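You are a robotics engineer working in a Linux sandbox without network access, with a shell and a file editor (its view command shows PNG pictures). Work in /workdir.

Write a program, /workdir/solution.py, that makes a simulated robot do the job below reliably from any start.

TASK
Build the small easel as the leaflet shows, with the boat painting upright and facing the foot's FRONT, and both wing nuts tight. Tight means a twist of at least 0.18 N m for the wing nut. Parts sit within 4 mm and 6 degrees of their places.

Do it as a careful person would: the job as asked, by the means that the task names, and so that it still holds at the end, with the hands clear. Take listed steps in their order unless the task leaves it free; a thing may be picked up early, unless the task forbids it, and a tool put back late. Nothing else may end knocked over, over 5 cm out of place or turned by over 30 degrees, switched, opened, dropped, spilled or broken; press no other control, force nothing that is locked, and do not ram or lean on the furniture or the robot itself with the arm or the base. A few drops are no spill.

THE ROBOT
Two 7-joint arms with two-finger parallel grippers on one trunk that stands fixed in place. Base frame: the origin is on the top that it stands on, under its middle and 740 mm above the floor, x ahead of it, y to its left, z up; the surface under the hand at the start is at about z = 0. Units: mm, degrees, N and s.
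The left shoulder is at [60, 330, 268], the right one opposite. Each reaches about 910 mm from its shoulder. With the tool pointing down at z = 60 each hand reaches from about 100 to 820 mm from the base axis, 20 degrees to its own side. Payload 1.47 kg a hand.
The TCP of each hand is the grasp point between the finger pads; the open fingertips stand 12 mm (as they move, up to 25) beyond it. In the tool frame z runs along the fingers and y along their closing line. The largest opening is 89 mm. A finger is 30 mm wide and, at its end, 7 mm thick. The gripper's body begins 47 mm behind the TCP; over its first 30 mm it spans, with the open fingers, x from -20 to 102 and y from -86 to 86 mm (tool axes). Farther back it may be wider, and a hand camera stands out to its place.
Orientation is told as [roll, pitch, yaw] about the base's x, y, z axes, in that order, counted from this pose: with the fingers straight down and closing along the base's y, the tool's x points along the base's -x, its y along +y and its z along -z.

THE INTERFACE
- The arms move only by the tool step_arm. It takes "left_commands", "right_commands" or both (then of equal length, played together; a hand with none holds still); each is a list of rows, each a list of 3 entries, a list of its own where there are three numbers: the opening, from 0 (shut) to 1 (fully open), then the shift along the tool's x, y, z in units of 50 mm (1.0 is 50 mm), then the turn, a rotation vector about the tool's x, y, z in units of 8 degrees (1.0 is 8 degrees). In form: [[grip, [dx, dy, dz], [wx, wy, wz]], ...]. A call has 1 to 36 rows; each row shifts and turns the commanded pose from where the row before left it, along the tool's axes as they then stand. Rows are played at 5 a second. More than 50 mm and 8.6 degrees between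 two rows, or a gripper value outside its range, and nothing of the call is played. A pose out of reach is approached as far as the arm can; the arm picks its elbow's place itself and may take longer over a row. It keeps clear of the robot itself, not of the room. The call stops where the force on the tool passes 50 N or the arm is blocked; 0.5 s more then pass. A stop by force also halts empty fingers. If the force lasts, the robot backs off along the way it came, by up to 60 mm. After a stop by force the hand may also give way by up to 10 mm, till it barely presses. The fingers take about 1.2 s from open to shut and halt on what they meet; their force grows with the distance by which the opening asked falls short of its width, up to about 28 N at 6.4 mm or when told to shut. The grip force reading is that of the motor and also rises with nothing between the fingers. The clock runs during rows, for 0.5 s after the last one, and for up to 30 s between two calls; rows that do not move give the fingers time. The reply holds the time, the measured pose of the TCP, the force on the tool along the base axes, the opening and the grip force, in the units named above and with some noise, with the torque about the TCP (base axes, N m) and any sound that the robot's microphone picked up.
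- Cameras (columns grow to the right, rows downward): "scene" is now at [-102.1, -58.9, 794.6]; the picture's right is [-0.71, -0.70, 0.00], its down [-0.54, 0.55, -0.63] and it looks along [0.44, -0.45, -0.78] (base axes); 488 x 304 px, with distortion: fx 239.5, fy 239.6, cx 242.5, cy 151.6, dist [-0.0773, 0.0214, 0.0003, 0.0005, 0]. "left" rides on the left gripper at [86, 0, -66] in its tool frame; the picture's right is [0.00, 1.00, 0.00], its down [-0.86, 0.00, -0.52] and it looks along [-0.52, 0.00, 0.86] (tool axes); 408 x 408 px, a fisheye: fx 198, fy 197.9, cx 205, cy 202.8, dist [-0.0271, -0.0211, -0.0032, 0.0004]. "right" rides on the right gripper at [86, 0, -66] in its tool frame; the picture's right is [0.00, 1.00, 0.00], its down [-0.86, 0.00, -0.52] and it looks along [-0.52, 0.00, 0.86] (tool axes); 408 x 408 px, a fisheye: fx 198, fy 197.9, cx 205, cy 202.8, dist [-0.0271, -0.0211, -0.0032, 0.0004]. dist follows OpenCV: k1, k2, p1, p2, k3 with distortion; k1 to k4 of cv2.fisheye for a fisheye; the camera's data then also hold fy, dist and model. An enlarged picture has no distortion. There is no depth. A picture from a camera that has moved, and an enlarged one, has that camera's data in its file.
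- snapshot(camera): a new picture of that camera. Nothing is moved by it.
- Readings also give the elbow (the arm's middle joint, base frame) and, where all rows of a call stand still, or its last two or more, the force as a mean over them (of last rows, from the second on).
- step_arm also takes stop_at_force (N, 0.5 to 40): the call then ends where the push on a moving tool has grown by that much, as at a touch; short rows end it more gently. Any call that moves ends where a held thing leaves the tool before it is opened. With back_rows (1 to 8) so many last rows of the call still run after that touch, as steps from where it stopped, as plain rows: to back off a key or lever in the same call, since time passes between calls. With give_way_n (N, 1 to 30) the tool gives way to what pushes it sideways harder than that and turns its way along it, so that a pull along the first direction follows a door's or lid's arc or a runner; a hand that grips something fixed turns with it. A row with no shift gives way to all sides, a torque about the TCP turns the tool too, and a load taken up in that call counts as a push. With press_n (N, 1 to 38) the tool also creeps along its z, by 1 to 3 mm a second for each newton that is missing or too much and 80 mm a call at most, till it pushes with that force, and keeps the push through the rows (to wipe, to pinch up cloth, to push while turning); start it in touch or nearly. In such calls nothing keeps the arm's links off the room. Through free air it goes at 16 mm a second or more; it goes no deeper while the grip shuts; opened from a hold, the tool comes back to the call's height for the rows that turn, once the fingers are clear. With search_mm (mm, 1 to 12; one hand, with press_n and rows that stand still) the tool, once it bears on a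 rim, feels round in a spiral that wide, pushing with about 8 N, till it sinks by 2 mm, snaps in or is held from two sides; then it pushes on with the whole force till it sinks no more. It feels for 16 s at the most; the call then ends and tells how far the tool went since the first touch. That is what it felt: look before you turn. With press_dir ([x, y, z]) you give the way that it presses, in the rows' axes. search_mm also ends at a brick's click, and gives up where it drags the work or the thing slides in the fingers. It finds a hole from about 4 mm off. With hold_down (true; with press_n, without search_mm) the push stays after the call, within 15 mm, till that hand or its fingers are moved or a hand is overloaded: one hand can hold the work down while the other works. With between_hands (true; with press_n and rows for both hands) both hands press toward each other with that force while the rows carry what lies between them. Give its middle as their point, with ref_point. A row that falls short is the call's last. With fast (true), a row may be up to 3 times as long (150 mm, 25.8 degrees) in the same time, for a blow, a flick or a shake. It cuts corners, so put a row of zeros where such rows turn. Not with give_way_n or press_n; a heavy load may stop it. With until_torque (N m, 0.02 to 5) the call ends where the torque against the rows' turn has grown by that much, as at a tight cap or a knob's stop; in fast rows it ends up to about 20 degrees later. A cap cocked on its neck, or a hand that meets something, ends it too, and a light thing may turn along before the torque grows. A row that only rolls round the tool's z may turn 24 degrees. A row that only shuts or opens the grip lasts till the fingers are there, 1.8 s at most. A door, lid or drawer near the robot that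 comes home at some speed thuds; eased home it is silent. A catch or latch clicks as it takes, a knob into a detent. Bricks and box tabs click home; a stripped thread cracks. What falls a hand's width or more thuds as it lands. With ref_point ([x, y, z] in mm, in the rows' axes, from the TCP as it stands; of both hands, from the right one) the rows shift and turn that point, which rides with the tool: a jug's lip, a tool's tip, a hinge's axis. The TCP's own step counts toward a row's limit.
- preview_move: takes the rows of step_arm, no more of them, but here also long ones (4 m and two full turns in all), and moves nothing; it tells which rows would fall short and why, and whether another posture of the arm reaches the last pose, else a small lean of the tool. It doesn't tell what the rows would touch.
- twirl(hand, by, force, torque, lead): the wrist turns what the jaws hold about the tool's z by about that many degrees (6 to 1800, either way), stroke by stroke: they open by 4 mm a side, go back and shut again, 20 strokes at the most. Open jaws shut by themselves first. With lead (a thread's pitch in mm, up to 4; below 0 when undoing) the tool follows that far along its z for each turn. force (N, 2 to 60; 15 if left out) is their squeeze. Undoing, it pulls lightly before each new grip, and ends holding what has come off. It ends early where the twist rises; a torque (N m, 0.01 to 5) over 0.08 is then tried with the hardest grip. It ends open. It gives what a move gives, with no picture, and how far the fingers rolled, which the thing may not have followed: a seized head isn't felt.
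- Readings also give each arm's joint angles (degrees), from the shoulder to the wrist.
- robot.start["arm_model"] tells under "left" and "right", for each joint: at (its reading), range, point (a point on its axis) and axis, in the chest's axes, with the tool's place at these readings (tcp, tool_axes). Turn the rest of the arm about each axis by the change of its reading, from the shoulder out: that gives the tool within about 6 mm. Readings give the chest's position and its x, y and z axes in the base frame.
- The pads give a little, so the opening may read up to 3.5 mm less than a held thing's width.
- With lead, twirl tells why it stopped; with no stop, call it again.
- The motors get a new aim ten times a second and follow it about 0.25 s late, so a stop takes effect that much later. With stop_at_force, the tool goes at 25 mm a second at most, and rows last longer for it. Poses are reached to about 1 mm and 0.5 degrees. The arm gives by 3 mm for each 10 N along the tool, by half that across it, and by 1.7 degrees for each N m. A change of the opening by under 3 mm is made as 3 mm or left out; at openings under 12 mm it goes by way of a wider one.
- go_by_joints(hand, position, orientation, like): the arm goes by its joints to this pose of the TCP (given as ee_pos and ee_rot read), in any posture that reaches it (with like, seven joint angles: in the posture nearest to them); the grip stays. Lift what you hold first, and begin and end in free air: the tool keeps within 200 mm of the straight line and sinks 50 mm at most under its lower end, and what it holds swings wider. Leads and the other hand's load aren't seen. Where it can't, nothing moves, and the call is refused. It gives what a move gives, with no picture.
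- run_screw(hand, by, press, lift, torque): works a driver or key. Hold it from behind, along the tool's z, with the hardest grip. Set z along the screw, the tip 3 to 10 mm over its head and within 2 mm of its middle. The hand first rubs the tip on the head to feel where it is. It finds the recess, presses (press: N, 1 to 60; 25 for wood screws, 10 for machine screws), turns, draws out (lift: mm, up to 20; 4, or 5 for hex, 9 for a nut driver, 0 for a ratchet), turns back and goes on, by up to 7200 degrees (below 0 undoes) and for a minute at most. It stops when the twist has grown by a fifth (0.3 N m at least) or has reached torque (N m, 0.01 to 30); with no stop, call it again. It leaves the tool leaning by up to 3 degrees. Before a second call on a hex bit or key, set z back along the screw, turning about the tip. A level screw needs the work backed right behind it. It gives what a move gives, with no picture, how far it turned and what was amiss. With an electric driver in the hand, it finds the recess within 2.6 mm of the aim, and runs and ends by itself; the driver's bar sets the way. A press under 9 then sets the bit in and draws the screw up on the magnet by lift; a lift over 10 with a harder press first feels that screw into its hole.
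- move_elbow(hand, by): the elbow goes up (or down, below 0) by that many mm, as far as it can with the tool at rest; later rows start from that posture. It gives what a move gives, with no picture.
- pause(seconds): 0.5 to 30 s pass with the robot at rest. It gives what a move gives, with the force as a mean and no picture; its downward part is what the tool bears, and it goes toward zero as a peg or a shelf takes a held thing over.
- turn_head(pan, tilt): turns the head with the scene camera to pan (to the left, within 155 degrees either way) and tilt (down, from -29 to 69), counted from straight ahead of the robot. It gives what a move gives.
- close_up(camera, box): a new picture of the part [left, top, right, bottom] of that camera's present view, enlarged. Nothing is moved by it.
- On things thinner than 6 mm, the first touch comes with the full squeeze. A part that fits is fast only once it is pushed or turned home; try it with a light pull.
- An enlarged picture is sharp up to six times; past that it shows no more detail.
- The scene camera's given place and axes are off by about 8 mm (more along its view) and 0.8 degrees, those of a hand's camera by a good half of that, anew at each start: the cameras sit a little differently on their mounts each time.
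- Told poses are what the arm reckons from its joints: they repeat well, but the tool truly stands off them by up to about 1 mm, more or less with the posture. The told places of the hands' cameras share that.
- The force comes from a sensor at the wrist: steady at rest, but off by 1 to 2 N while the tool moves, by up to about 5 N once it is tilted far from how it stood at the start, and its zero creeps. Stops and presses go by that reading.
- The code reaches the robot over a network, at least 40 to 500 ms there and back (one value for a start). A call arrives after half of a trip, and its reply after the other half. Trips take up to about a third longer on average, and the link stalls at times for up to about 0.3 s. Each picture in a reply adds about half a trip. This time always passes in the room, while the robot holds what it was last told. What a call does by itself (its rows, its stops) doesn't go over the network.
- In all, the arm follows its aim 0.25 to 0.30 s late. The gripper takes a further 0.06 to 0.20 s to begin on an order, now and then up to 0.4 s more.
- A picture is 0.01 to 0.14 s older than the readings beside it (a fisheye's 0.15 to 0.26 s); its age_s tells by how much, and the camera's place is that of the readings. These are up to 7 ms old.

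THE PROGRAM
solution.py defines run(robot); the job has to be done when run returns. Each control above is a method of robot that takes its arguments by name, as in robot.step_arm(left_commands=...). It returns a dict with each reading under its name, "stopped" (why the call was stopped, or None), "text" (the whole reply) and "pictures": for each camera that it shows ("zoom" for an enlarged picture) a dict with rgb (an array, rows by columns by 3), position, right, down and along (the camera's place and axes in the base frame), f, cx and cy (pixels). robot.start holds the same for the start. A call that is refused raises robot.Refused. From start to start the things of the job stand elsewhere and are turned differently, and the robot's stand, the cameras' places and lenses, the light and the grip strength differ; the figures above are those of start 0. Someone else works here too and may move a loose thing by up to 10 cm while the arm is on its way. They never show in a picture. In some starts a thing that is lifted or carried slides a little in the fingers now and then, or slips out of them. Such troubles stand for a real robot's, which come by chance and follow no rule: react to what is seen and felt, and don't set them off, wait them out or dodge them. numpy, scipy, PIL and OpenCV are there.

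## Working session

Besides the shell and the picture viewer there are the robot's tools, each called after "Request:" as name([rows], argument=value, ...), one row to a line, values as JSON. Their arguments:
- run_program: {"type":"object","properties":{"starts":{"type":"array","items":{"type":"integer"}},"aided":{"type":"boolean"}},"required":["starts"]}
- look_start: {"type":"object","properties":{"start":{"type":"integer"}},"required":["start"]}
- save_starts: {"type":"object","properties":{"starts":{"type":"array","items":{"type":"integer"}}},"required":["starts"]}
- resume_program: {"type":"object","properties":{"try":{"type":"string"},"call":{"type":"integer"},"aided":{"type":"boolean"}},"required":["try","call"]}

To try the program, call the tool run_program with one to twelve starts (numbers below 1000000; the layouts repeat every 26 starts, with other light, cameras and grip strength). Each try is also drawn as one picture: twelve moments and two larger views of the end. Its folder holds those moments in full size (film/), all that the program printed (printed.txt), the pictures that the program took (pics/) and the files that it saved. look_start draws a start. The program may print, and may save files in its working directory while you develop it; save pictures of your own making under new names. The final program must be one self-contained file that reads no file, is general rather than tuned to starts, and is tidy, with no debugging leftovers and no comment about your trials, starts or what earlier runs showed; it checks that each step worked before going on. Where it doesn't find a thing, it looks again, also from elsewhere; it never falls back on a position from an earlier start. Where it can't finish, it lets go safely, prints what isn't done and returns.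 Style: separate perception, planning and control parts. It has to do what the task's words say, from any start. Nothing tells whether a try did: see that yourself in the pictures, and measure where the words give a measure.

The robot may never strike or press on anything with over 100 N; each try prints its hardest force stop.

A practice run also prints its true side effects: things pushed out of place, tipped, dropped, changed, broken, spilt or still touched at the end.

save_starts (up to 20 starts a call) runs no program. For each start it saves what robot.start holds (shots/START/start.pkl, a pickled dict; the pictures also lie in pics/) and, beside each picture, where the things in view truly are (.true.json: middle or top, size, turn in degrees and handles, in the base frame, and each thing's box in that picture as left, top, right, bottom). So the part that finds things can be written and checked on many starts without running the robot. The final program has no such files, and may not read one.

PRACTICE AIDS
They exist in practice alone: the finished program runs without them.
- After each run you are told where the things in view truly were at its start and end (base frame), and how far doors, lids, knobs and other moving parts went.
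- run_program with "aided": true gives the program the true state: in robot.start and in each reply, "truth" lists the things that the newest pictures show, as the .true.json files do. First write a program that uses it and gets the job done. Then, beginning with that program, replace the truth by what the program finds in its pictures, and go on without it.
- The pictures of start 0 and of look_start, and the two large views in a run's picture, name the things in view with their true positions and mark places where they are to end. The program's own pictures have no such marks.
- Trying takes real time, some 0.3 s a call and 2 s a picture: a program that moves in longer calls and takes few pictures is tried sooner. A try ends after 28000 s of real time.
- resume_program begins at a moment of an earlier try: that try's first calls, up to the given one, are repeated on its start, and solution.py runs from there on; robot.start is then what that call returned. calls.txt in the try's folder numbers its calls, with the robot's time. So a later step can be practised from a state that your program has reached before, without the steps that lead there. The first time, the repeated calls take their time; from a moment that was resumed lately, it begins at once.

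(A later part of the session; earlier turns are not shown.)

```bash
cd /workdir/dev; cat src/d_*.py src/f_*.py
```

```text
# ======================================================================================
# Perception, part 1: pictures, and fitting shapes to their edges
# ======================================================================================

class View:
    """A picture with its camera. `mount` is how the camera truly sits against its told pose."""

    def __init__(self, picture, mount=None, blockers=()):
        self.picture = picture
        self.rgb = picture['rgb']
        self.told = pose(picture['position'], np.c_[picture['right'], picture['down'], picture['along']])
        self.mount = np.eye(4) if mount is None else mount
        self.blockers = list(blockers)
        self.size = np.array(self.rgb.shape[1::-1])
        self.smooth = cv2.GaussianBlur(self.rgb.astype(np.float32), (0, 0), 0.7)

    @property
    def camera(self):
        return self.told @ self.mount

    def pixels(self, local):
        """Where points, given in the camera's frame, lie in the picture."""
        p = self.picture
        x, y, z = np.moveaxis(local, -1, 0)
        if p.get('model') == 'fisheye':
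            r = np.hypot(x, y) + 1e-9
            t = np.minimum(np.arctan2(r, z), 1.3)
            gain = t * np.polyval(np.r_[p['dist'][::-1], 1], t * t) / r
        else:
            gain = 1 / np.maximum(z, 1e-3)
            if 'dist' in p:
                r2 = np.minimum((x * x + y * y) * gain * gain, 2.5)
                gain = gain * (1 + p['dist'][0] * r2 + p['dist'][1] * r2 * r2)
        return np.stack([p['f'] * x * gain + p['cx'], p.get('fy', p['f']) * y * gain + p['cy']], -1)

    def project(self, points):
        return self.pixels(apply(inverse(self.camera), points))

    def within(self, pixels, border=3):
        inside = ((pixels > border) & (pixels < self.size - 1 - border)).all(-1)
        if self.picture.get('model') == 'fisheye':
            inside &= np.linalg.norm(pixels - self.size / 2, axis=-1) < self.size[0] / 2 - 6 - border
        return inside

    def clear(self, points, things=()):
        """Which points are hidden neither by the gripper nor by the (shape, pose) pairs."""
        seen = np.ones(len(points), bool)
        for shape, T in self.blockers + list(things):
            back = inverse(T)
            seen[seen] = ~shape.hides(apply(back, points[seen]), apply(back, self.camera[:3, 3]))
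        return seen

    def sample(self, pixels):
        flat = np.clip(pixels, -9, 9999).astype(np.float32).reshape(len(pixels), -1, 2)
        values = cv2.remap(self.smooth, flat[..., 0], flat[..., 1], cv2.INTER_LINEAR, borderMode=cv2.BORDER_REPLICATE)
        return values.reshape(pixels.shape[:-1] + (3,))


def tones(rgb):
    """Lightness, red against blue, and green against both, on a scale that the exposure does not change."""
    return np.log(rgb + 12) @ np.array([[1 / 3, 1, -0.5], [1 / 3, 0, 1], [1 / 3, -1, -0.5]], np.float32)


def warmth(tone):
    """From 0 to 1, how much a colour is that of wood or brass and not that of the grey table."""
    return np.clip((tone[..., 1] - 0.24) / 0.24, 0, 1)


class EdgeScan:
    """The edges of a shape that a view should show, with the picture's contrast across each."""

    STEPS = 2

    def __init__(self, view, shape, T, pivot, reach, others=()):
        edges = shape.edges
        to_camera = inverse(view.camera) @ T
        eye = inverse(to_camera)[:3, 3]
        sight = unit(eye - edges[:, :3])
        first, second = np.sum(edges[:, 6:9] * sight, 1), np.sum(edges[:, 9:12] * sight, 1)
        kind = edges[:, 12]
        outline = (first * second < 0) & (kind != Shape.GROOVE)
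        keep = np.where(outline, (np.maximum(first, second) > 0.06) | (kind == Shape.ROUND),
                        (np.minimum(first, second) > 0) & (kind != Shape.ROUND))
        keep &= np.abs(np.sum(edges[:, 3:6] * sight, 1)) < 0.97
        local = apply(to_camera, edges[:, :3])
        keep &= (local[:, 2] > 5) & view.within(view.pixels(local))
        keep[keep] = ~shape.hides(edges[keep, :3], eye)
        keep[keep] = view.clear(apply(T, edges[keep, :3]), others)
        self.view, self.count = view, int(keep.sum())
        if not self.count:
            return
        edges, local, self.outline = edges[keep], local[keep], outline[keep]
        self.points, self.pixels = edges[:, :3], view.pixels(local)
        slope = np.stack([view.pixels(local + 0.01 * axis) - self.pixels for axis in np.eye(3)], -1) / 0.01
        along = unit(np.einsum('nij,nj->ni', slope, edges[:, 3:6] @ to_camera[:3, :3].T))
        normals = np.c_[-along[:, 1], along[:, 0]]
        across = np.einsum('ni,nij->nj', normals, slope)
        outward = np.sum(across * ((edges[:, 6:9] + edges[:, 9:12]) @ to_camera[:3, :3].T), 1)
        flip = np.where(outward < 0, -1.0, 1.0)[:, None]
        self.normals, self.scale = normals * flip, np.linalg.norm(across, axis=1)
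        across = unit(across * flip) @ (inverse(pivot) @ view.camera)[:3, :3].T
        self.jacobian = np.c_[across, np.radians(np.cross(apply(inverse(pivot) @ T, self.points), across))]
        self._read(along, int(np.clip(np.ceil(reach * np.median(self.scale)), 3, 70)))
        self.warm = edges[:, 13] > 0
        sides = np.where(self.outline[:, None], self.inner, np.minimum(self.inner, self.outer))
        self.contrast *= np.where(self.warm[:, None], 0.15 + 0.85 * sides, 1)

    def _read(self, along, half):
        k = self.STEPS
        offsets = np.arange(-(half + 2) * k, (half + 2) * k + 1) / k
        lines = self.pixels[:, None] + offsets[:, None] * self.normals[:, None]
        colours = sum(self.view.sample(lines + side * along[:, None]) for side in (-1.5, 0, 1.5)) / 3
        profile = tones(colours)
        self.steepness = np.linalg.norm(colours[:, 3 * k:-k] - colours[:, k:-3 * k], axis=2)
        self.offsets = offsets[2 * k:-2 * k]
        self.inner, self.outer = warmth(profile[:, :-4 * k]), warmth(profile[:, 4 * k:])
        change = profile[:, 3 * k:-k] - profile[:, k:-3 * k]
        self.contrast = np.linalg.norm(change, axis=2) * self.view.within(lines[:, 2 * k:-2 * k], 1)

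    def votes(self, twists, blur):
        """How well the picture bears out each small motion of the shape."""
        merit = np.clip((self.contrast - 0.02) / 0.16, 0, 1)
        merit += 0.7 * (self.outline & self.warm)[:, None] * np.clip(self.inner - self.outer, 0, 1)
        width = max(blur * np.median(self.scale) * self.STEPS, 1)
        merit = cv2.dilate(merit.astype(np.float32), np.ones((1, int(width) | 1), np.uint8))
        merit = cv2.GaussianBlur(merit, (int(4 * width) | 1, 1), 0.7 * width)
        merit[:, [0, -1]] = 0
        moved = (twists @ (self.jacobian * self.scale[:, None] * self.STEPS).T).round().astype(int)
        columns = np.clip(moved + merit.shape[1] // 2, 0, merit.shape[1] - 1)
        return merit[np.arange(self.count), columns].sum(1)

    def nearest(self, spread):
        """For each point the likeliest edge: how many mm off it lies, and how far to trust it."""
        c = self.contrast
        peak = np.zeros_like(c, bool)
        peak[:, 1:-1] = (c[:, 1:-1] >= c[:, :-2]) & (c[:, 1:-1] > c[:, 2:])
        width = np.maximum(spread * self.scale, 1.2)[:, None]
        merit = peak * np.clip(c - 0.02, 0, 0.25) * np.exp(-0.5 * (self.offsets / width) ** 2)
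        rows, best = np.arange(self.count), np.clip(merit.argmax(1), 2, c.shape[1] - 3)
        trust = np.clip((c[rows, best] - 0.025) / 0.07, 0, 1) * (merit.max(1) > 1e-4)
        best += np.argmax([self.steepness[rows, best + d] for d in (-1, 0, 1)], 0) - 1
        before, at, after = (self.steepness[rows, best + d] for d in (-1, 0, 1))
        fine = np.clip(0.5 * (before - after) / np.minimum(before - 2 * at + after, -1e-9), -1, 1)
        return (self.offsets[best] + fine / self.STEPS) / self.scale, trust


@dataclass
class Fit:
    """A fitted pose; `support` is the share of the outline in view that the pictures bear out, `merit` how sharply."""

    pose: np.ndarray
    support: float = 0.0
    merit: float = 0.0
    points: int = 0
    information: np.ndarray = None


def fit_shape(shape, guess, views, spread, pivot=None, others=()):
    """Fit a shape's pose to the views.

    `spread` tells how far off the guess may be: three shifts and three turns in the axes of
    `pivot`, which is by default the shape's middle with the base's axes.
    """
    pivot = pose(apply(guess, shape.middle)) if pivot is None else pivot
    spread = np.asarray(spread, float)
    size = np.linalg.norm(apply(inverse(pivot) @ guess, shape.corners), axis=1).max()
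    sway = np.hypot(spread[:3].max(), np.radians(spread[3:].max()) * size * 0.7)
    twist = np.zeros(6)
    chance = np.random.default_rng(0)

    def scans(reach):
        moved = pivot @ twist_pose(twist)
        found = [EdgeScan(view, shape, moved @ inverse(pivot) @ guess, pose(moved[:3, 3], pivot[:3, :3]), reach, others)
                 for view in views]
        return [scan for scan in found if scan.count]

    share = 1.0
    while sway * share > 0.5:
        trials = chance.normal(size=(700, 6)) * spread * share
        trials[0] = 0
        found = scans(3 * sway * share)
        if not found:
            return Fit(guess)
        votes = sum(scan.votes(trials, 0.22 * sway * share) for scan in found) / sum(scan.count for scan in found)
        twist += trials[np.argmax(votes - 0.003 * np.sum(((twist + trials) / spread) ** 2, 1))]
        share *= 0.45
    for width in (1.2, 0.8, 0.6, 0.45, 0.45):
        found = scans(2.5 * width)
        if not found:
            return Fit(guess)
        misses, trust = np.concatenate([scan.nearest(width) for scan in found], 1)
        scale, outline, jacobian = (np.concatenate([getattr(scan, name) for scan in found])
                                    for name in ('scale', 'outline', 'jacobian'))
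        noise = np.hypot(0.5, 0.9 / scale)
        weight = trust / (1 + (misses / np.maximum(width, 0.8 / scale)) ** 2) ** 2 / noise ** 2 * min(1, 100 / len(scale))
        # Blur makes a whole outline look wider or narrower, which must not be taken for distance.
        swell = 0.4 * outline / scale
        shared = weight * swell / np.sqrt(1 + weight @ swell ** 2)
        weighted = jacobian.T * weight - np.outer(jacobian.T @ shared, shared)
        information = weighted @ jacobian
        twist += np.linalg.solve(information + np.diag(spread ** -2), weighted @ misses - twist / spread ** 2)
    agrees = (np.abs(misses) < np.maximum(0.7, 1.2 / scale)) & (trust > 0.2)
    return Fit(pivot @ twist_pose(twist) @ inverse(pivot) @ guess,
               agrees[outline].sum() / max(outline.sum(), 12), np.mean(trust / (1 + (2 * misses / noise) ** 2)),
               int(agrees.sum()), information)


def calibrate(shape, guess, groups):
    """How the hand's camera sits on its mount, from groups of views of one thing; and the thing's pose."""
    pivot = pose(apply(guess, shape.middle))
    arm_error = np.diag([0.3] * 3 + [0.1] * 3) ** 2
    state = np.zeros(12)

    def unpack(values):
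        return twist_pose(values[:6]), pivot @ twist_pose(values[6:]) @ inverse(pivot) @ guess

    def misses(values):
        mount, T = unpack(values)
        parts = [values[:6] / [4, 4, 4, 0.6, 0.6, 0.6], [(T[2, 3] / 0.7)], T[2, :2] / 0.003]
        for view, fit, weight in fits:
            seen = view.camera @ inverse(view.told @ mount) @ T
            parts.append(weight @ pose_twist(inverse(pivot) @ seen @ inverse(fit.pose) @ pivot))
        return np.concatenate(parts)

    for spread in ([7, 7, 5, 0.6, 0.6, 2], [2, 2, 2, 0.5, 0.5, 0.5], [0.9, 0.9, 0.9, 0.3, 0.3, 0.3]):
        mount, T = unpack(state)
        fits = []
        for views in groups:
            for view in views:
                view.mount = mount
            fit = fit_shape(shape, T, views, spread, pivot)
            if fit.support > 0.55:
                doubt = np.linalg.inv(fit.information + 1e-3 * np.eye(6)) + arm_error
                fits.append((views[0], fit, np.linalg.cholesky(np.linalg.inv(doubt)).T))
        state = least_squares(misses, state, loss='soft_l1').x
    print('calib', len(fits), state.round(2), np.abs(misses(state)[9:]).reshape(-1, 6).max(1).round(1), [round(f.support, 2) for _, f, _ in fits])  # DEV
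    return unpack(state) if len(fits) >= 3 else None


# ======================================================================================
# Planning, part 1: the arm's kinematics
# ======================================================================================

class Chain:
    """Forward and inverse kinematics of one arm, for many postures at once."""

    def __init__(self, readings, hand):
        model = readings['arm_model'][hand]
        chest = pose(readings['chest position'], np.array(readings['chest axes']).T)
        self.reference = np.array(model['at'], float)
        self.limits = np.array(model['range'], float)
        self.points = apply(chest, model['point'])
        self.axes = unit(np.array(model['axis']) @ chest[:3, :3].T)
        tool_axes = Rotation.from_matrix(np.array(model['tool_axes']).T).as_matrix()
        self.tool = chest @ pose(model['tcp'], tool_axes)
        self.skew = np.array([np.cross(np.eye(3), axis) for axis in self.axes])
        self.shoulder = self.points[1]

    def forward(self, postures):
        """The tool's poses, and each joint's place and axis."""
        angles = np.radians(np.atleast_2d(postures) - self.reference)
        count = len(angles)
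        R, t = np.tile(np.eye(3), (count, 1, 1)), np.zeros((count, 3))
        places, axes = np.empty((2, count, 7, 3))
        for k, (point, skew) in enumerate(zip(self.points, self.skew)):
            places[:, k], axes[:, k] = R @ point + t, R @ self.axes[k]
            a = angles[:, k, None, None]
            R = R @ (np.eye(3) + np.sin(a) * skew + (1 - np.cos(a)) * (skew @ skew))
            t = places[:, k] - R @ point
        tools = np.tile(np.eye(4), (count, 1, 1))
        tools[:, :3, :3], tools[:, :3, 3] = R @ self.tool[:3, :3], R @ self.tool[:3, 3] + t
        return tools, places, axes

    def solve(self, goals, seeds, rounds=40):
        """Postures near the seeds that reach the goals, the third joint kept; and which ones do."""
        q = np.atleast_2d(seeds).astype(float)
        goals = np.broadcast_to(goals, (len(q), 4, 4))
        error = np.zeros((len(q), 6))
        busy = np.arange(len(q))
        for _ in range(rounds):
            tools, places, axes = self.forward(q[busy])
            twist = Rotation.from_matrix(goals[busy, :3, :3] @ tools[:, :3, :3].transpose(0, 2, 1)).as_rotvec()
            error[busy] = np.c_[(goals[busy, :3, 3] - tools[:, :3, 3]) / 300, twist]
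            J = np.concatenate([np.cross(axes, tools[:, None, :3, 3] - places) / 300, axes], 2)
            J[:, 2] = 0
            size = np.linalg.norm(error[busy], axis=1)
            damping = (1e-4 + 0.05 * size ** 2)[:, None, None] * np.eye(6)
            step = J @ np.linalg.solve(J.transpose(0, 2, 1) @ J + damping, error[busy, :, None])
            q[busy] += np.degrees(np.clip(step[..., 0], -0.5, 0.5))
            busy = busy[size > 1e-4]
            if not len(busy):
                break
        return q, np.linalg.norm(error, axis=1) < 1e-3

    def roll_sense(self, posture):
        """1 if the last joint's reading rises as the tool turns about its z, else -1."""
        tools, _, axes = self.forward(posture)
        return np.sign(axes[0, 6] @ tools[0, :3, 2])

    def slack(self, postures):
        """How far each posture is from the nearest joint limit, the elbow's aside."""
        return np.delete(np.minimum(postures - self.limits[:, 0], self.limits[:, 1] - postures), 3, -1).min(-1)

    def seeds(self, goals, swivel=0.0):
        """Rough elbow-up postures for the goals, with the wrist bent either way."""
        goals = np.reshape(goals, (-1, 4, 4))
        wrists = goals[:, :3, 3] - 247 * goals[:, :3, 2] - self.shoulder
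        side = np.sign(self.axes[0, 2])
        q = np.tile([0.0, 10, swivel, 100, 0, 60, 0], (len(goals), 1))
        q[:, 0] = side * np.degrees(np.arctan2(wrists[:, 1], wrists[:, 0])) - swivel
        span = np.clip(np.linalg.norm(wrists, axis=1), 150, 635)
        q[:, 3] = 157 - 2 * np.degrees(np.arcsin(span / 650)) + 46
        q[:, 1] = 100 - np.degrees(np.arcsin(np.clip(wrists[:, 2] / span, -1, 1))) - 0.55 * q[:, 3]
        _, _, axes = self.forward(q)
        forearm, hinge, aim = side * axes[:, 4], axes[:, 5], goals[:, :3, 2]
        q[:, 4] = side * np.degrees(np.arctan2(np.sum(aim * hinge, 1), np.sum(aim * np.cross(hinge, forearm), 1)))
        q[:, 5] = np.degrees(np.arccos(np.clip(np.sum(aim * forearm, 1), -1, 1)))
        other = q.copy()
        other[:, 4] -= 180 * np.where(q[:, 4] > 0, 1, -1)
        other[:, 5] *= -1
        q = np.stack([q, other], 1).reshape(-1, 7)
        left = self.forward(q)[0][:, :3, :3].transpose(0, 2, 1) @ np.repeat(goals[:, :3, :3], 2, 0)
        q[:, 6] = side * np.degrees(np.arctan2(left[:, 1, 0], left[:, 0, 0]))
        return q

    def postures(self, goals, swivel=0.0):
        """For each goal two postures, and which of them reach it."""
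        goals = np.reshape(goals, (-1, 4, 4))
        q, reached = self.solve(np.repeat(goals, 2, 0), self.seeds(goals, swivel))
        return ((q + 180) % 360 - 180).reshape(-1, 2, 7), reached.reshape(-1, 2)
```

```bash
cd /workdir/dev; cat src/g_*.py
```

```text
# ======================================================================================
# Planning, part 2: free ways, grasps and places to look from
# ======================================================================================

TABLE = Boxes.of([box(-2000, 2000, -2000, 2000, -100, 0)])
HOVER = 55
SWIVELS = (0, 35, -35, 65, -65)


def raised(T, height):
    return shift(z=height) @ T


def line(A, B, step=8.0):
    """Poses along the straight way between two poses."""
    distance, angle = apart(A, B)
    return np.array([between(A, B, share) for share in np.linspace(0, 1, int(max(distance / step, angle / 4)) + 2)])


def capsules(starts, ends, radius):
    along = unit(ends - starts)
    across = unit(np.cross(along, [0.3, 0.5, 0.81]))
    frames = np.tile(np.eye(4), (len(starts), 1, 1))
    frames[:, :3] = np.stack([across, np.cross(along, across), along, (starts + ends) / 2], -1)
    return Boxes(frames, np.outer(np.linalg.norm(ends - starts, axis=1) / 2, Z), np.full(len(starts), float(radius)))


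def nearest_place(scene, kind, T):
    return min(scene.free_places(kind), key=lambda place: apart(scene.foot.pose @ place, T)[0])


@dataclass
class Transfer:
    """How to bring a thing to a target pose: the grasp, the jaws' opening round it, and the postures over both ends.

    Without an `entry` posture the thing is not lifted but pulled over the table.
    """

    thing: Thing
    target: np.ndarray
    grasp: Grasp
    opening: float
    hover: np.ndarray
    entry: np.ndarray
    cost: float


@dataclass
class Outlook:
    """A part's turn in a rehearsal: a planner for the scene as it would be then, the part's double in it, and the cost."""

    planner: 'Planner'
    double: Thing
    cost: float

    def cost_from(self, T, moved=None):
        """The cost of building the part in if it, or another thing of the scene, lay in this pose."""
        scene = self.planner.scene
        moved = moved or self.double
        before = [thing.pose for thing in scene]
        scene.move(moved, T)
        transfer = self.planner.fitting(self.double)
        for thing, earlier in zip(scene, before):
            thing.pose = earlier
        return transfer.cost if transfer else np.inf


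class Planner:
    """Plans for one arm among the things on the table."""

    SLACK = 14
    ROOM = 16
    AWKWARD = 8

    def __init__(self, chain, scene):
        self.chain, self.scene = chain, scene
        self.known = {}
        self.shunned = []
        x, y, _ = chain.shoulder
        self.trunk = Boxes.of([box(-25, 25, -25, 25, 0, 900), box(x - 25, x + 25, y - 25, y + 25, 0, 290),
                               box(x - 25, x + 25, -y - 25, -y + 25, 0, 700)], radius=42)

    def obstacles(self, without=()):
        """The boxes of the table, which comes first, and of the things."""
        return sum((thing.kind.shape.boxes.at(thing.pose, thing.doubt) for thing in self.scene if thing not in without), TABLE)

    def tool_room(self, tools, bulk, obstacles):
        """The room that is left round `bulk`, boxes that ride with the tool, at each of the poses."""
        return bulk.at(tools).gaps(obstacles + self.trunk).reshape(-1, len(bulk.radii)).min(1)

    def arm_room(self, postures, obstacles):
        """The room round the arm's links, whose struts stand out to one side."""
        _, places, axes = self.chain.forward(postures)
        shoulder, elbow, wrist = places[:, 1], places[:, 3], places[:, 5]
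        upper, fore = (axes[:, k] * np.sign(np.sum(axes[:, k] * way, 1))[:, None]
                       for k, way in ((2, elbow - shoulder), (4, wrist - elbow)))
        waist, knee, side = shoulder + 135 * upper, wrist - 245 * fore, -68 * axes[:, 3]
        links = [(waist, waist - 60 * axes[:, 1]), (waist, shoulder + 250 * upper), (elbow, elbow + side),
                 (elbow + side, knee + side), (knee + side, knee), (knee, wrist), (wrist - 110 * fore, wrist - 42 * axes[:, 5])]
        return capsules(*(np.concatenate(ends) for ends in zip(*links)), 48).gaps(obstacles).reshape(len(links), -1).min(0)

    def strain(self, postures):
        """A cost that grows toward the joints' limits, the stretched arm and the folded wrist."""
        q = np.atleast_2d(postures)
        excess = [45 - self.chain.slack(q), 0.5 * (q[:, 3] - 150), 45 - q[:, 3], q[:, 5] - 105, -35 - q[:, 5],
                  0.5 * (np.abs(q[:, 4]) - 75), 0.6 * (22 - np.abs(q[:, 5])), 0.3 * np.abs(q[:, 2])]
        return (np.maximum(excess, 0) / 8).sum(0)

    def allowed(self, postures):
        q = np.atleast_2d(postures)
        return (self.chain.slack(q) > self.SLACK) & (q[:, 3] > 30) & (q[:, 3] < 177) & (q[:, 5] < 132)

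    def can_follow(self, tools, posture, obstacles):
        """The postures in which the arm follows the poses from about this one, or None if it can't."""
        q, reached = self.chain.solve(tools, np.tile(posture, (len(tools), 1)))
        steady = np.abs(np.diff(q, axis=0)).max(initial=0) < 25
        return q if reached.all() and steady and self.allowed(q).all() and self.arm_room(q, obstacles).min() > 0 else None

    def posture_for(self, tools, obstacles):
        """The easiest posture at the first pose from which the arm can follow all of them, and its strain."""
        for swivel in SWIVELS:
            options, reached = self.chain.postures(tools[0], swivel)
            ways = [self.can_follow(tools, posture, obstacles) for posture in options[reached]]
            ways = [(q[0], self.strain(q).max()) for q in ways if q is not None]
            if ways or not (swivel or reached.any()):
                break
        return min(ways, key=lambda way: way[1], default=(None, np.inf))

    def escape(self, tool, bulk, obstacles, posture=None):
        """The end of a short straight way out into free room, or None."""
        here = self.tool_room(tool, bulk, obstacles)[0]
        if here >= self.ROOM:
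            return tool
        inward = unit((self.chain.shoulder - tool[:3, 3]) * [1, 1, 0])
        sideways = [unit(Z * rise + side) for rise in (0.7, 0.1) for side in ring(1, 0, count=12)]
        for direction in [Z, -tool[:3, 2], unit(Z + inward)] + sideways:
            tools = np.array([pose(direction * length) @ tool for length in range(0, 260, 5)])
            room = self.tool_room(tools, bulk, obstacles)
            free = np.argmax(room >= self.ROOM)
            if free and room[:free].min() > min(here - 0.5, 1.5):
                if posture is None or self.can_follow(tools[:free + 1], posture, TABLE) is not None:
                    return tools[free]
        return None

    def _waypoints(self, posture):
        """Postures with the tool higher up, nearer to the shoulder or farther off, and to either side."""
        tool = self.chain.forward(posture)[0][0]
        reach = (tool[:3, 3] - self.chain.shoulder) * [1, 1, 0]
        steps = [*itertools.product((50, 110, 180, 260, 340), (0, 0.15, 0.35, -0.4), [0]),
                 *itertools.product((0, 120, 240), (0.03, 0.2), (-110, 110))]
        tools = np.array([pose(Z * rise - share * reach + aside * np.cross(Z, unit(reach))) @ tool for rise, share, aside in steps])
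        q, ok = self.chain.solve(tools, np.tile(posture, (len(tools), 1)))
        return q[ok & self.allowed(q)]

    def route(self, start, goal, bulk, obstacles):
        """Postures by way of which the arm gets from one posture to another, or None."""
        nodes = np.vstack([start, goal, *map(self._waypoints, (start, goal, (start + goal) / 2))])
        tools = self.chain.forward(nodes)[0]
        places = tools[:, :3, 3]
        lengths = np.linalg.norm(nodes[:, None] - nodes, axis=2) + 0.3 * np.linalg.norm(places[:, None] - places, axis=2) + 15
        ends_room = self.tool_room(tools[:2], bulk, obstacles)

        def wanted(points):
            away = np.linalg.norm(points[:, None] - places[:2], axis=2)
            return np.minimum(np.minimum(ends_room - 1, 6) + 0.15 * away, self.ROOM).min(1)

        def free(a, b):
            count = int(np.abs(nodes[a] - nodes[b]) @ [12, 12, 6, 8, 4, 5, 2.5] / 22) + 3
            q = np.linspace(nodes[a], nodes[b], count)
            passed = self.chain.forward(q)[0]
            return ((self.tool_room(passed, bulk, obstacles) >= wanted(passed[:, :3, 3])).all()
                    and self.arm_room(q, obstacles).min() > min(0, self.arm_room(start, obstacles)[0] - 1))

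        cramped = self.tool_room(tools, bulk, obstacles) < wanted(places)
        lengths[cramped] = lengths[:, cramped] = np.inf
        checked = set()
        for _ in range(600):
            total, before = dijkstra(lengths, indices=0, return_predecessors=True)
            if not np.isfinite(total[1]):
                break
            path = [1]
            while path[0]:
                path.insert(0, before[path[0]])
            for a, b in sorted(zip(path, path[1:]), key=min):
                if (a, b) not in checked and not free(a, b):
                    lengths[a, b] = lengths[b, a] = np.inf
                    lengths[[a, b]] += 3
                    break
                checked.add((a, b))
            else:
                return nodes[path[1:]]
        return None

    def way(self, start, goal, bulk, obstacles):
        """A whole way between two postures: a pose to leave by, postures to pass, and the last pose; or None."""
        ends = []
        for posture in (start, goal):
            tool = self.chain.forward(posture)[0][0]
            clear = self.escape(tool, bulk, obstacles, posture)
            clear = tool if clear is None else clear
            ends.append((tool, clear, self.chain.solve(clear, posture)[0][0]))
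        postures = self.route(ends[0][2], ends[1][2], bulk, obstacles)
        return None if postures is None else (ends[0][1], postures, ends[1][0])

    def _once(self, method, tool, obstacles, *more):
        """The method's result for this tool pose among these obstacles, worked out only once."""
        key = method.__name__, (tool.round(2) + 0).tobytes(), hash(obstacles.frames.tobytes() + obstacles.radii.tobytes())
            self.known[key] = method(tool, obstacles, *more)

    def picking(self, tool, obstacles, width):
        """The jaws' opening, the posture over the thing and a cost for taking hold in this pose; None if it won't do."""
        if tool[2, 2] > -0.4 or abs(tool[2, 1]) > 0.35:
            return None
        if self.tool_room(tool, hand_boxes(width), obstacles)[0] < 0.5:
            return None
        way = line(raised(tool, HOVER), tool)
        for narrowness, spare in enumerate((22, 14, 9, 6)):
            opening = min(width + spare, WIDEST)
            if self.tool_room(way, hand_boxes(opening), obstacles[1:]).min() > min(spare / 4, 3):
                posture, strain = self.posture_for(way, obstacles)
                return None if posture is None else (opening, posture, strain + narrowness)
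        return None

    def placing(self, tool, obstacles, width, kind, target):
        """The posture over the target and a cost for letting go in this pose; None if it won't do."""
        opened = hand_boxes(min(width + 8, WIDEST))
        if self.tool_room(tool, opened, obstacles)[0] < 0.3:
            return None
        for_good = min(apart(self.scene.foot.pose @ place, target)[0] for place in kind.places) < 5
        if not for_good:
            way = line(raised(tool, HOVER), tool)
        else:
            above = raised(tool, kind.travel)
            way = np.vstack([line(kind.waiting(target) @ inverse(target) @ tool, above), line(above, tool)])
        room = self.tool_room(way, hand_boxes(width), obstacles[1:]).min()
        posture, strain = self.posture_for(way, obstacles) if room > 0.3 else (None, 0)
        bulk = hand_boxes(width) + kind.shape.boxes.at(inverse(tool) @ target)
        if (posture is None or self.escape(tool, opened, obstacles + kind.shape.boxes.at(target)) is None
                or self.escape(way[0], bulk, obstacles, posture) is None):
            return None
        if kind is NUT and for_good:
            strain += abs(posture[6] + 90 * self.chain.roll_sense(posture)) / 15
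        return posture, strain + max(0, 4 - room) / 4

    def wariness(self, tool):
        """A cost for tool poses that have led to trouble before."""
        return 3 * sum(distance < 6 and angle < 6 for distance, angle in (apart(tool, T) for T in self.shunned))

    def picks(self, thing, grasps, obstacles):
        """The grasps by which the thing can be taken, the better ones first, each with what `picking` tells."""
        for grasp in sorted(grasps, key=lambda grasp: grasp.cost):
            tool = thing.pose @ grasp.tool
            pick = self._once(self.picking, tool, obstacles, grasp.width)
            if pick:
                yield grasp, pick[0], pick[1], pick[2] + self.wariness(tool)

    def placings(self, kind, grasp, targets, obstacles):
        """The targets at which a thing can be let go from this grasp, each with what `placing` tells."""
        for target in targets:
            tool = target @ grasp.tool
            place = self._once(self.placing, tool, obstacles, grasp.width, kind, target)
            if place:
                yield target, place[0], place[1] + self.wariness(tool)

    def transfer(self, thing, targets, grasps):
        """The best way to bring the thing to one of the target poses, or None."""
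        obstacles = self.obstacles([thing])
        best = None
        for grasp, opening, hover, taking in self.picks(thing, grasps, obstacles):
            if best and grasp.cost >= best.cost - 0.3:
                break
            if not best or grasp.cost + taking < best.cost:
                for target, entry, letting_go in self.placings(thing.kind, grasp, targets, obstacles):
                    cost = grasp.cost + taking + letting_go + np.abs(hover - entry).max() / 300
                    if not best or cost < best.cost:
                        best = Transfer(thing, target, grasp, opening, hover, entry, cost)
        return best

    def targets(self, kind):
        turns = [turn(Z, angle) for angle in range(0, 360, 20)] if kind is NUT else kind.twins
        return [self.scene.foot.pose @ place @ T for place in self.scene.free_places(kind) for T in turns]

    def fitting(self, thing):
        """The best way to build the thing in from where it lies, or None."""
        return self.transfer(thing, self.targets(thing.kind), thing.kind.grasps)

    def passable(self, transfer):
        """Whether there is a way for the arm between the transfer's ends, with the thing in hand."""
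        thing, grasp = transfer.thing, transfer.grasp
        bulk = hand_boxes(grasp.width) + thing.kind.shape.boxes.at(inverse(grasp.tool))
        return self.way(transfer.hover, transfer.entry, bulk, self.obstacles([thing])) is not None

    def next_fitting(self, kind):
        """The best way to build in any loose part of this kind, or None."""
        for _ in range(6):
            best = min(filter(None, map(self.fitting, self.scene.loose(kind))), key=lambda transfer: transfer.cost, default=None)
            if best is None or self.passable(best):
                return best
            self.shunned.append(best.target @ best.grasp.tool)
        return None

    def rehearse(self):
        """Go through the remaining steps in thought; returns an outlook for each part, in their order."""
        outlooks = {}
        scene = self.scene.copy()
        for kind in scene.steps_left():
            planner = Planner(self.chain, scene)
            transfer = planner.next_fitting(kind)
            double = transfer.thing if transfer else min(scene.loose(kind), key=lambda thing: np.linalg.norm(thing.middle - self.chain.shoulder))
            outlooks[self.scene[scene.index(double)]] = Outlook(planner, double, transfer.cost if transfer else np.inf)
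            place = nearest_place(scene, kind, transfer.target if transfer else double.pose)
            built = Thing(kind, scene.foot.pose @ place, 0.5, place)
            scene = Scene(built if thing is double else replace(thing) for thing in scene)
        return outlooks

    def free_spots(self, thing, reserved):
        """Poses in which the thing would lie clear of the others and of the finished easel, the handiest first."""
        kind, shoulder = thing.kind, self.chain.shoulder
        standing = np.vstack([apply(other.pose, other.kind.shape.corners) for other in self.scene] + [shoulder, shoulder * [1, -1, 1]])
        borders = ConvexHull(standing[:, :2]).equations
        grid = np.array(list(itertools.product(np.arange(100, 800, 25.0), np.arange(-900, 400, 25.0))))
        reach = np.linalg.norm(grid - shoulder[:2], axis=1)
        turns = range(0, 360 // min(len(kind.twins), 2), 20) if kind is not CUP else [0]
        lying = np.array([kind.resting(0, 0, yaw) for yaw in turns])
        spots = np.array([shift(*place) @ lying for place in grid[(reach > 240) & (reach < 700)]]).reshape(-1, 4, 4)
        bounds = np.c_[kind.shape.corners.min(0), kind.shape.corners.max(0)]
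        corners = spots[:, :2, :3] @ box_corners(bounds).T + spots[:, :2, 3:]
        spots = spots[(borders[:, :2] @ corners + borders[:, 2:]).max((1, 2)) < 0]
        easel = sum((part.shape.boxes.at(self.scene.foot.pose @ part.places, 15) for part in (LEDGE, UPRIGHT)), self.trunk)
        room = Boxes.of([bounds]).at(spots).gaps(self.obstacles([thing])[1:] + easel + reserved, 50)
        middles = spots[:, :3, :3] @ kind.shape.middle + spots[:, :3, 3]
        effort = (np.linalg.norm(middles - thing.middle, axis=1) / 4 - 3 * room
                  + np.abs(np.linalg.norm(middles - shoulder, axis=1) - 540) / 3)
        order = np.argsort(effort)
        spots = spots[order[room[order] > 12]]
        return [*spots[:12], *spots[12::max(len(spots) // 60, 1)]]

    def carrying(self, thing, outlook, cost, reserved=Boxes.of([])):
        """A way to carry the thing to where building it in costs less than `cost`, or None.

        A wing nut that lies on its side is stood up on the head rail, where the hand can come from the side.
        """
        kind, later = thing.kind, outlook.planner
        grasps = [pick[0] for pick in itertools.islice(self.picks(thing, kind.grasps + kind.carries, self.obstacles([thing])), 30)]
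        targets, obstacles = later.targets(kind), later.obstacles([outlook.double])
        if not any(grasp.cost + effort < cost for grasp in kind.grasps for _, _, effort in later.placings(kind, grasp, targets, obstacles)):
            return None
        if kind is NUT and thing.pose[2, 2] < 0.7:
            vacant = later.scene.steps_left() == self.scene.steps_left()
            spots = [rail.pose @ shift(x, 0, 12) @ turn(Z, yaw) for rail in self.scene.built(HEAD_RAIL) if vacant
                     for x, yaw in ((0, 0), (0, 30), (0, -30), (30, 60), (30, 120), (-30, 60), (-30, 120))]
        else:
            spots = self.free_spots(thing, reserved) if grasps else []
        best = None
        for spot in spots:
            onward = outlook.cost_from(spot)
            transfer = self.transfer(thing, [spot @ twin for twin in kind.twins], grasps) if onward < cost else None
            if transfer and self.passable(transfer):
                best, cost = transfer, onward - 1
                if cost < 2:
                    break
        return best

    def pulls(self, thing, lengths):
        """The ways to pull the thing over the table toward the robot, straight or in a bow."""
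        group = self.scene.with_riders(thing)
        obstacles = self.obstacles(group)
        inward = unit((self.chain.shoulder - thing.middle) * [1, 1, 0])
        for grasp, opening, hover, effort in itertools.islice(self.picks(thing, thing.kind.pulls, self.obstacles([thing])), 8):
            tool = thing.pose @ grasp.tool
            bulk = sum((other.kind.shape.boxes.at(inverse(tool) @ other.pose) for other in group), hand_boxes(opening))
            room = min(self.tool_room(tool, bulk, obstacles[1:])[0] - 0.5, 8)
            ahead = inward if grasp.closes else unit(-tool[:3, 2] * [1, 1, 0])
            slants, bend = ((0, 35, -35, 65, -65), 0.4) if grasp.closes else ((0, 14, -14), 0.18)
            for slant, curl in itertools.product(slants, (0, bend, -bend)):
                for length in lengths:
                    step = apply(turn(Z, slant + curl * length / 2), ahead) * length
                    moved = pose(thing.middle + step) @ turn(Z, curl * length) @ pose(-thing.middle)
                    way = line(tool, moved @ tool, 15)
                    if unit(step) @ inward < 0.3 or self.tool_room(way, bulk, obstacles[1:]).min() < room:
                        break
                    if self.can_follow(way, hover, obstacles) is not None:
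                        cost = grasp.cost + effort + length / 60 + 0.7 * bool(slant) + 0.7 * bool(curl)
                        yield Transfer(thing, moved @ thing.pose, grasp, opening, hover, None, cost)

    def pulling(self, thing, outlook):
        """The best pull after which a far part can be built in, or at least be lifted; or None."""
        obstacles = self.obstacles([thing])
        best, least = None, outlook.cost - 3
        for pull in sorted(self.pulls(thing, range(30, 220, 30)), key=lambda pull: pull.cost):
            if pull.cost / 2 > least - 0.5:
                break
            picks = self.picks(replace(thing, pose=pull.target), thing.kind.grasps + thing.kind.carries, obstacles)
            lifting = min((grasp.cost + effort for grasp, _, _, effort in itertools.islice(picks, 4)), default=np.inf)
            cost = min(outlook.cost_from(pull.target), self.AWKWARD + lifting) + pull.cost / 2
            if cost < least:
                best, least = pull, cost
        return best

    def pulling_easel(self, outlook):
        """A short pull on the easel's foot that brings a part's place within reach, or None."""
        pulls = sorted(self.pulls(self.scene.foot, [40]), key=lambda pull: pull.cost)[:30]
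        costs = [outlook.cost_from(pull.target, outlook.planner.scene.foot) + pull.cost / 4 for pull in pulls]
        return pulls[np.argmin(costs)] if min(costs, default=np.inf) < outlook.cost else None

    def detour(self, thing, outlooks):
        """The next move that helps a part which could hardly be built in from where it lies, or None."""
        outlook = outlooks[thing]
        transfer = self.carrying(thing, outlook, outlook.cost - 3) or self.pulling(thing, outlook)
        if transfer or not thing.kind.pulls or outlook.planner.pulling(outlook.double, outlook):
            return transfer
        pull = Planner(self.chain, Scene(other for other in self.scene if other is thing or other not in outlooks)).pulling(thing, outlook)
        if pull:
            moving = hand_boxes(pull.opening).at(pull.grasp.tool) + thing.kind.shape.boxes
            lane = moving.at(line(thing.pose, pull.target, 20), 10)
            for other in outlooks:
                if other is not thing and other.kind.shape.boxes.at(other.pose).gaps(lane).min() < 0:
                    return self.carrying(other, outlooks[other], 2 * self.AWKWARD, lane)
        return None

    def preparation(self):
        """The next move that has to come before the next step, for its sake or a later one's; or None."""
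        outlooks = self.rehearse()
        hindered = (thing for thing, outlook in outlooks.items() if outlook.cost > self.AWKWARD)
        transfer = next(filter(None, (self.detour(thing, outlooks) for thing in hindered)), None)
        first = next(iter(outlooks.values()))
        return transfer or (self.pulling_easel(first) if first.cost == np.inf else None)

    def stations(self, target, distance, slants, bulk, bearings=range(0, 360, 30)):
        """Postures from which the hand's camera has the target in plain sight, the easiest first.

        A slant is the angle between the line of sight and the vertical; above 0 the tool leans further than the camera.
        """
        obstacles = self.obstacles()
        eyes = np.array([pose(target) @ turn(Z, way) @ pose(axes=TOOL_DOWN) @ turn(Y, 31 - slant)
                         @ pose(axes=CAMERA[:3, :3]) @ shift(z=-distance) for slant in slants for way in bearings])
        tools = eyes @ inverse(CAMERA)
        near = target + unit(eyes[:, :3, 3] - target) * 75
        good = (self.tool_room(tools, bulk, obstacles) > self.ROOM) & (capsules(eyes[:, :3, 3], near, 4).gaps(obstacles) > 0)
        if not good.any():
            return np.zeros((0, 7))
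        q, reached = self.chain.postures(tools[good])
        q = q[reached]
        if len(q):
            q = q[self.allowed(q) & (self.arm_room(q, obstacles) > 5)]
        return q[np.argsort(self.strain(q), kind='stable')]
```

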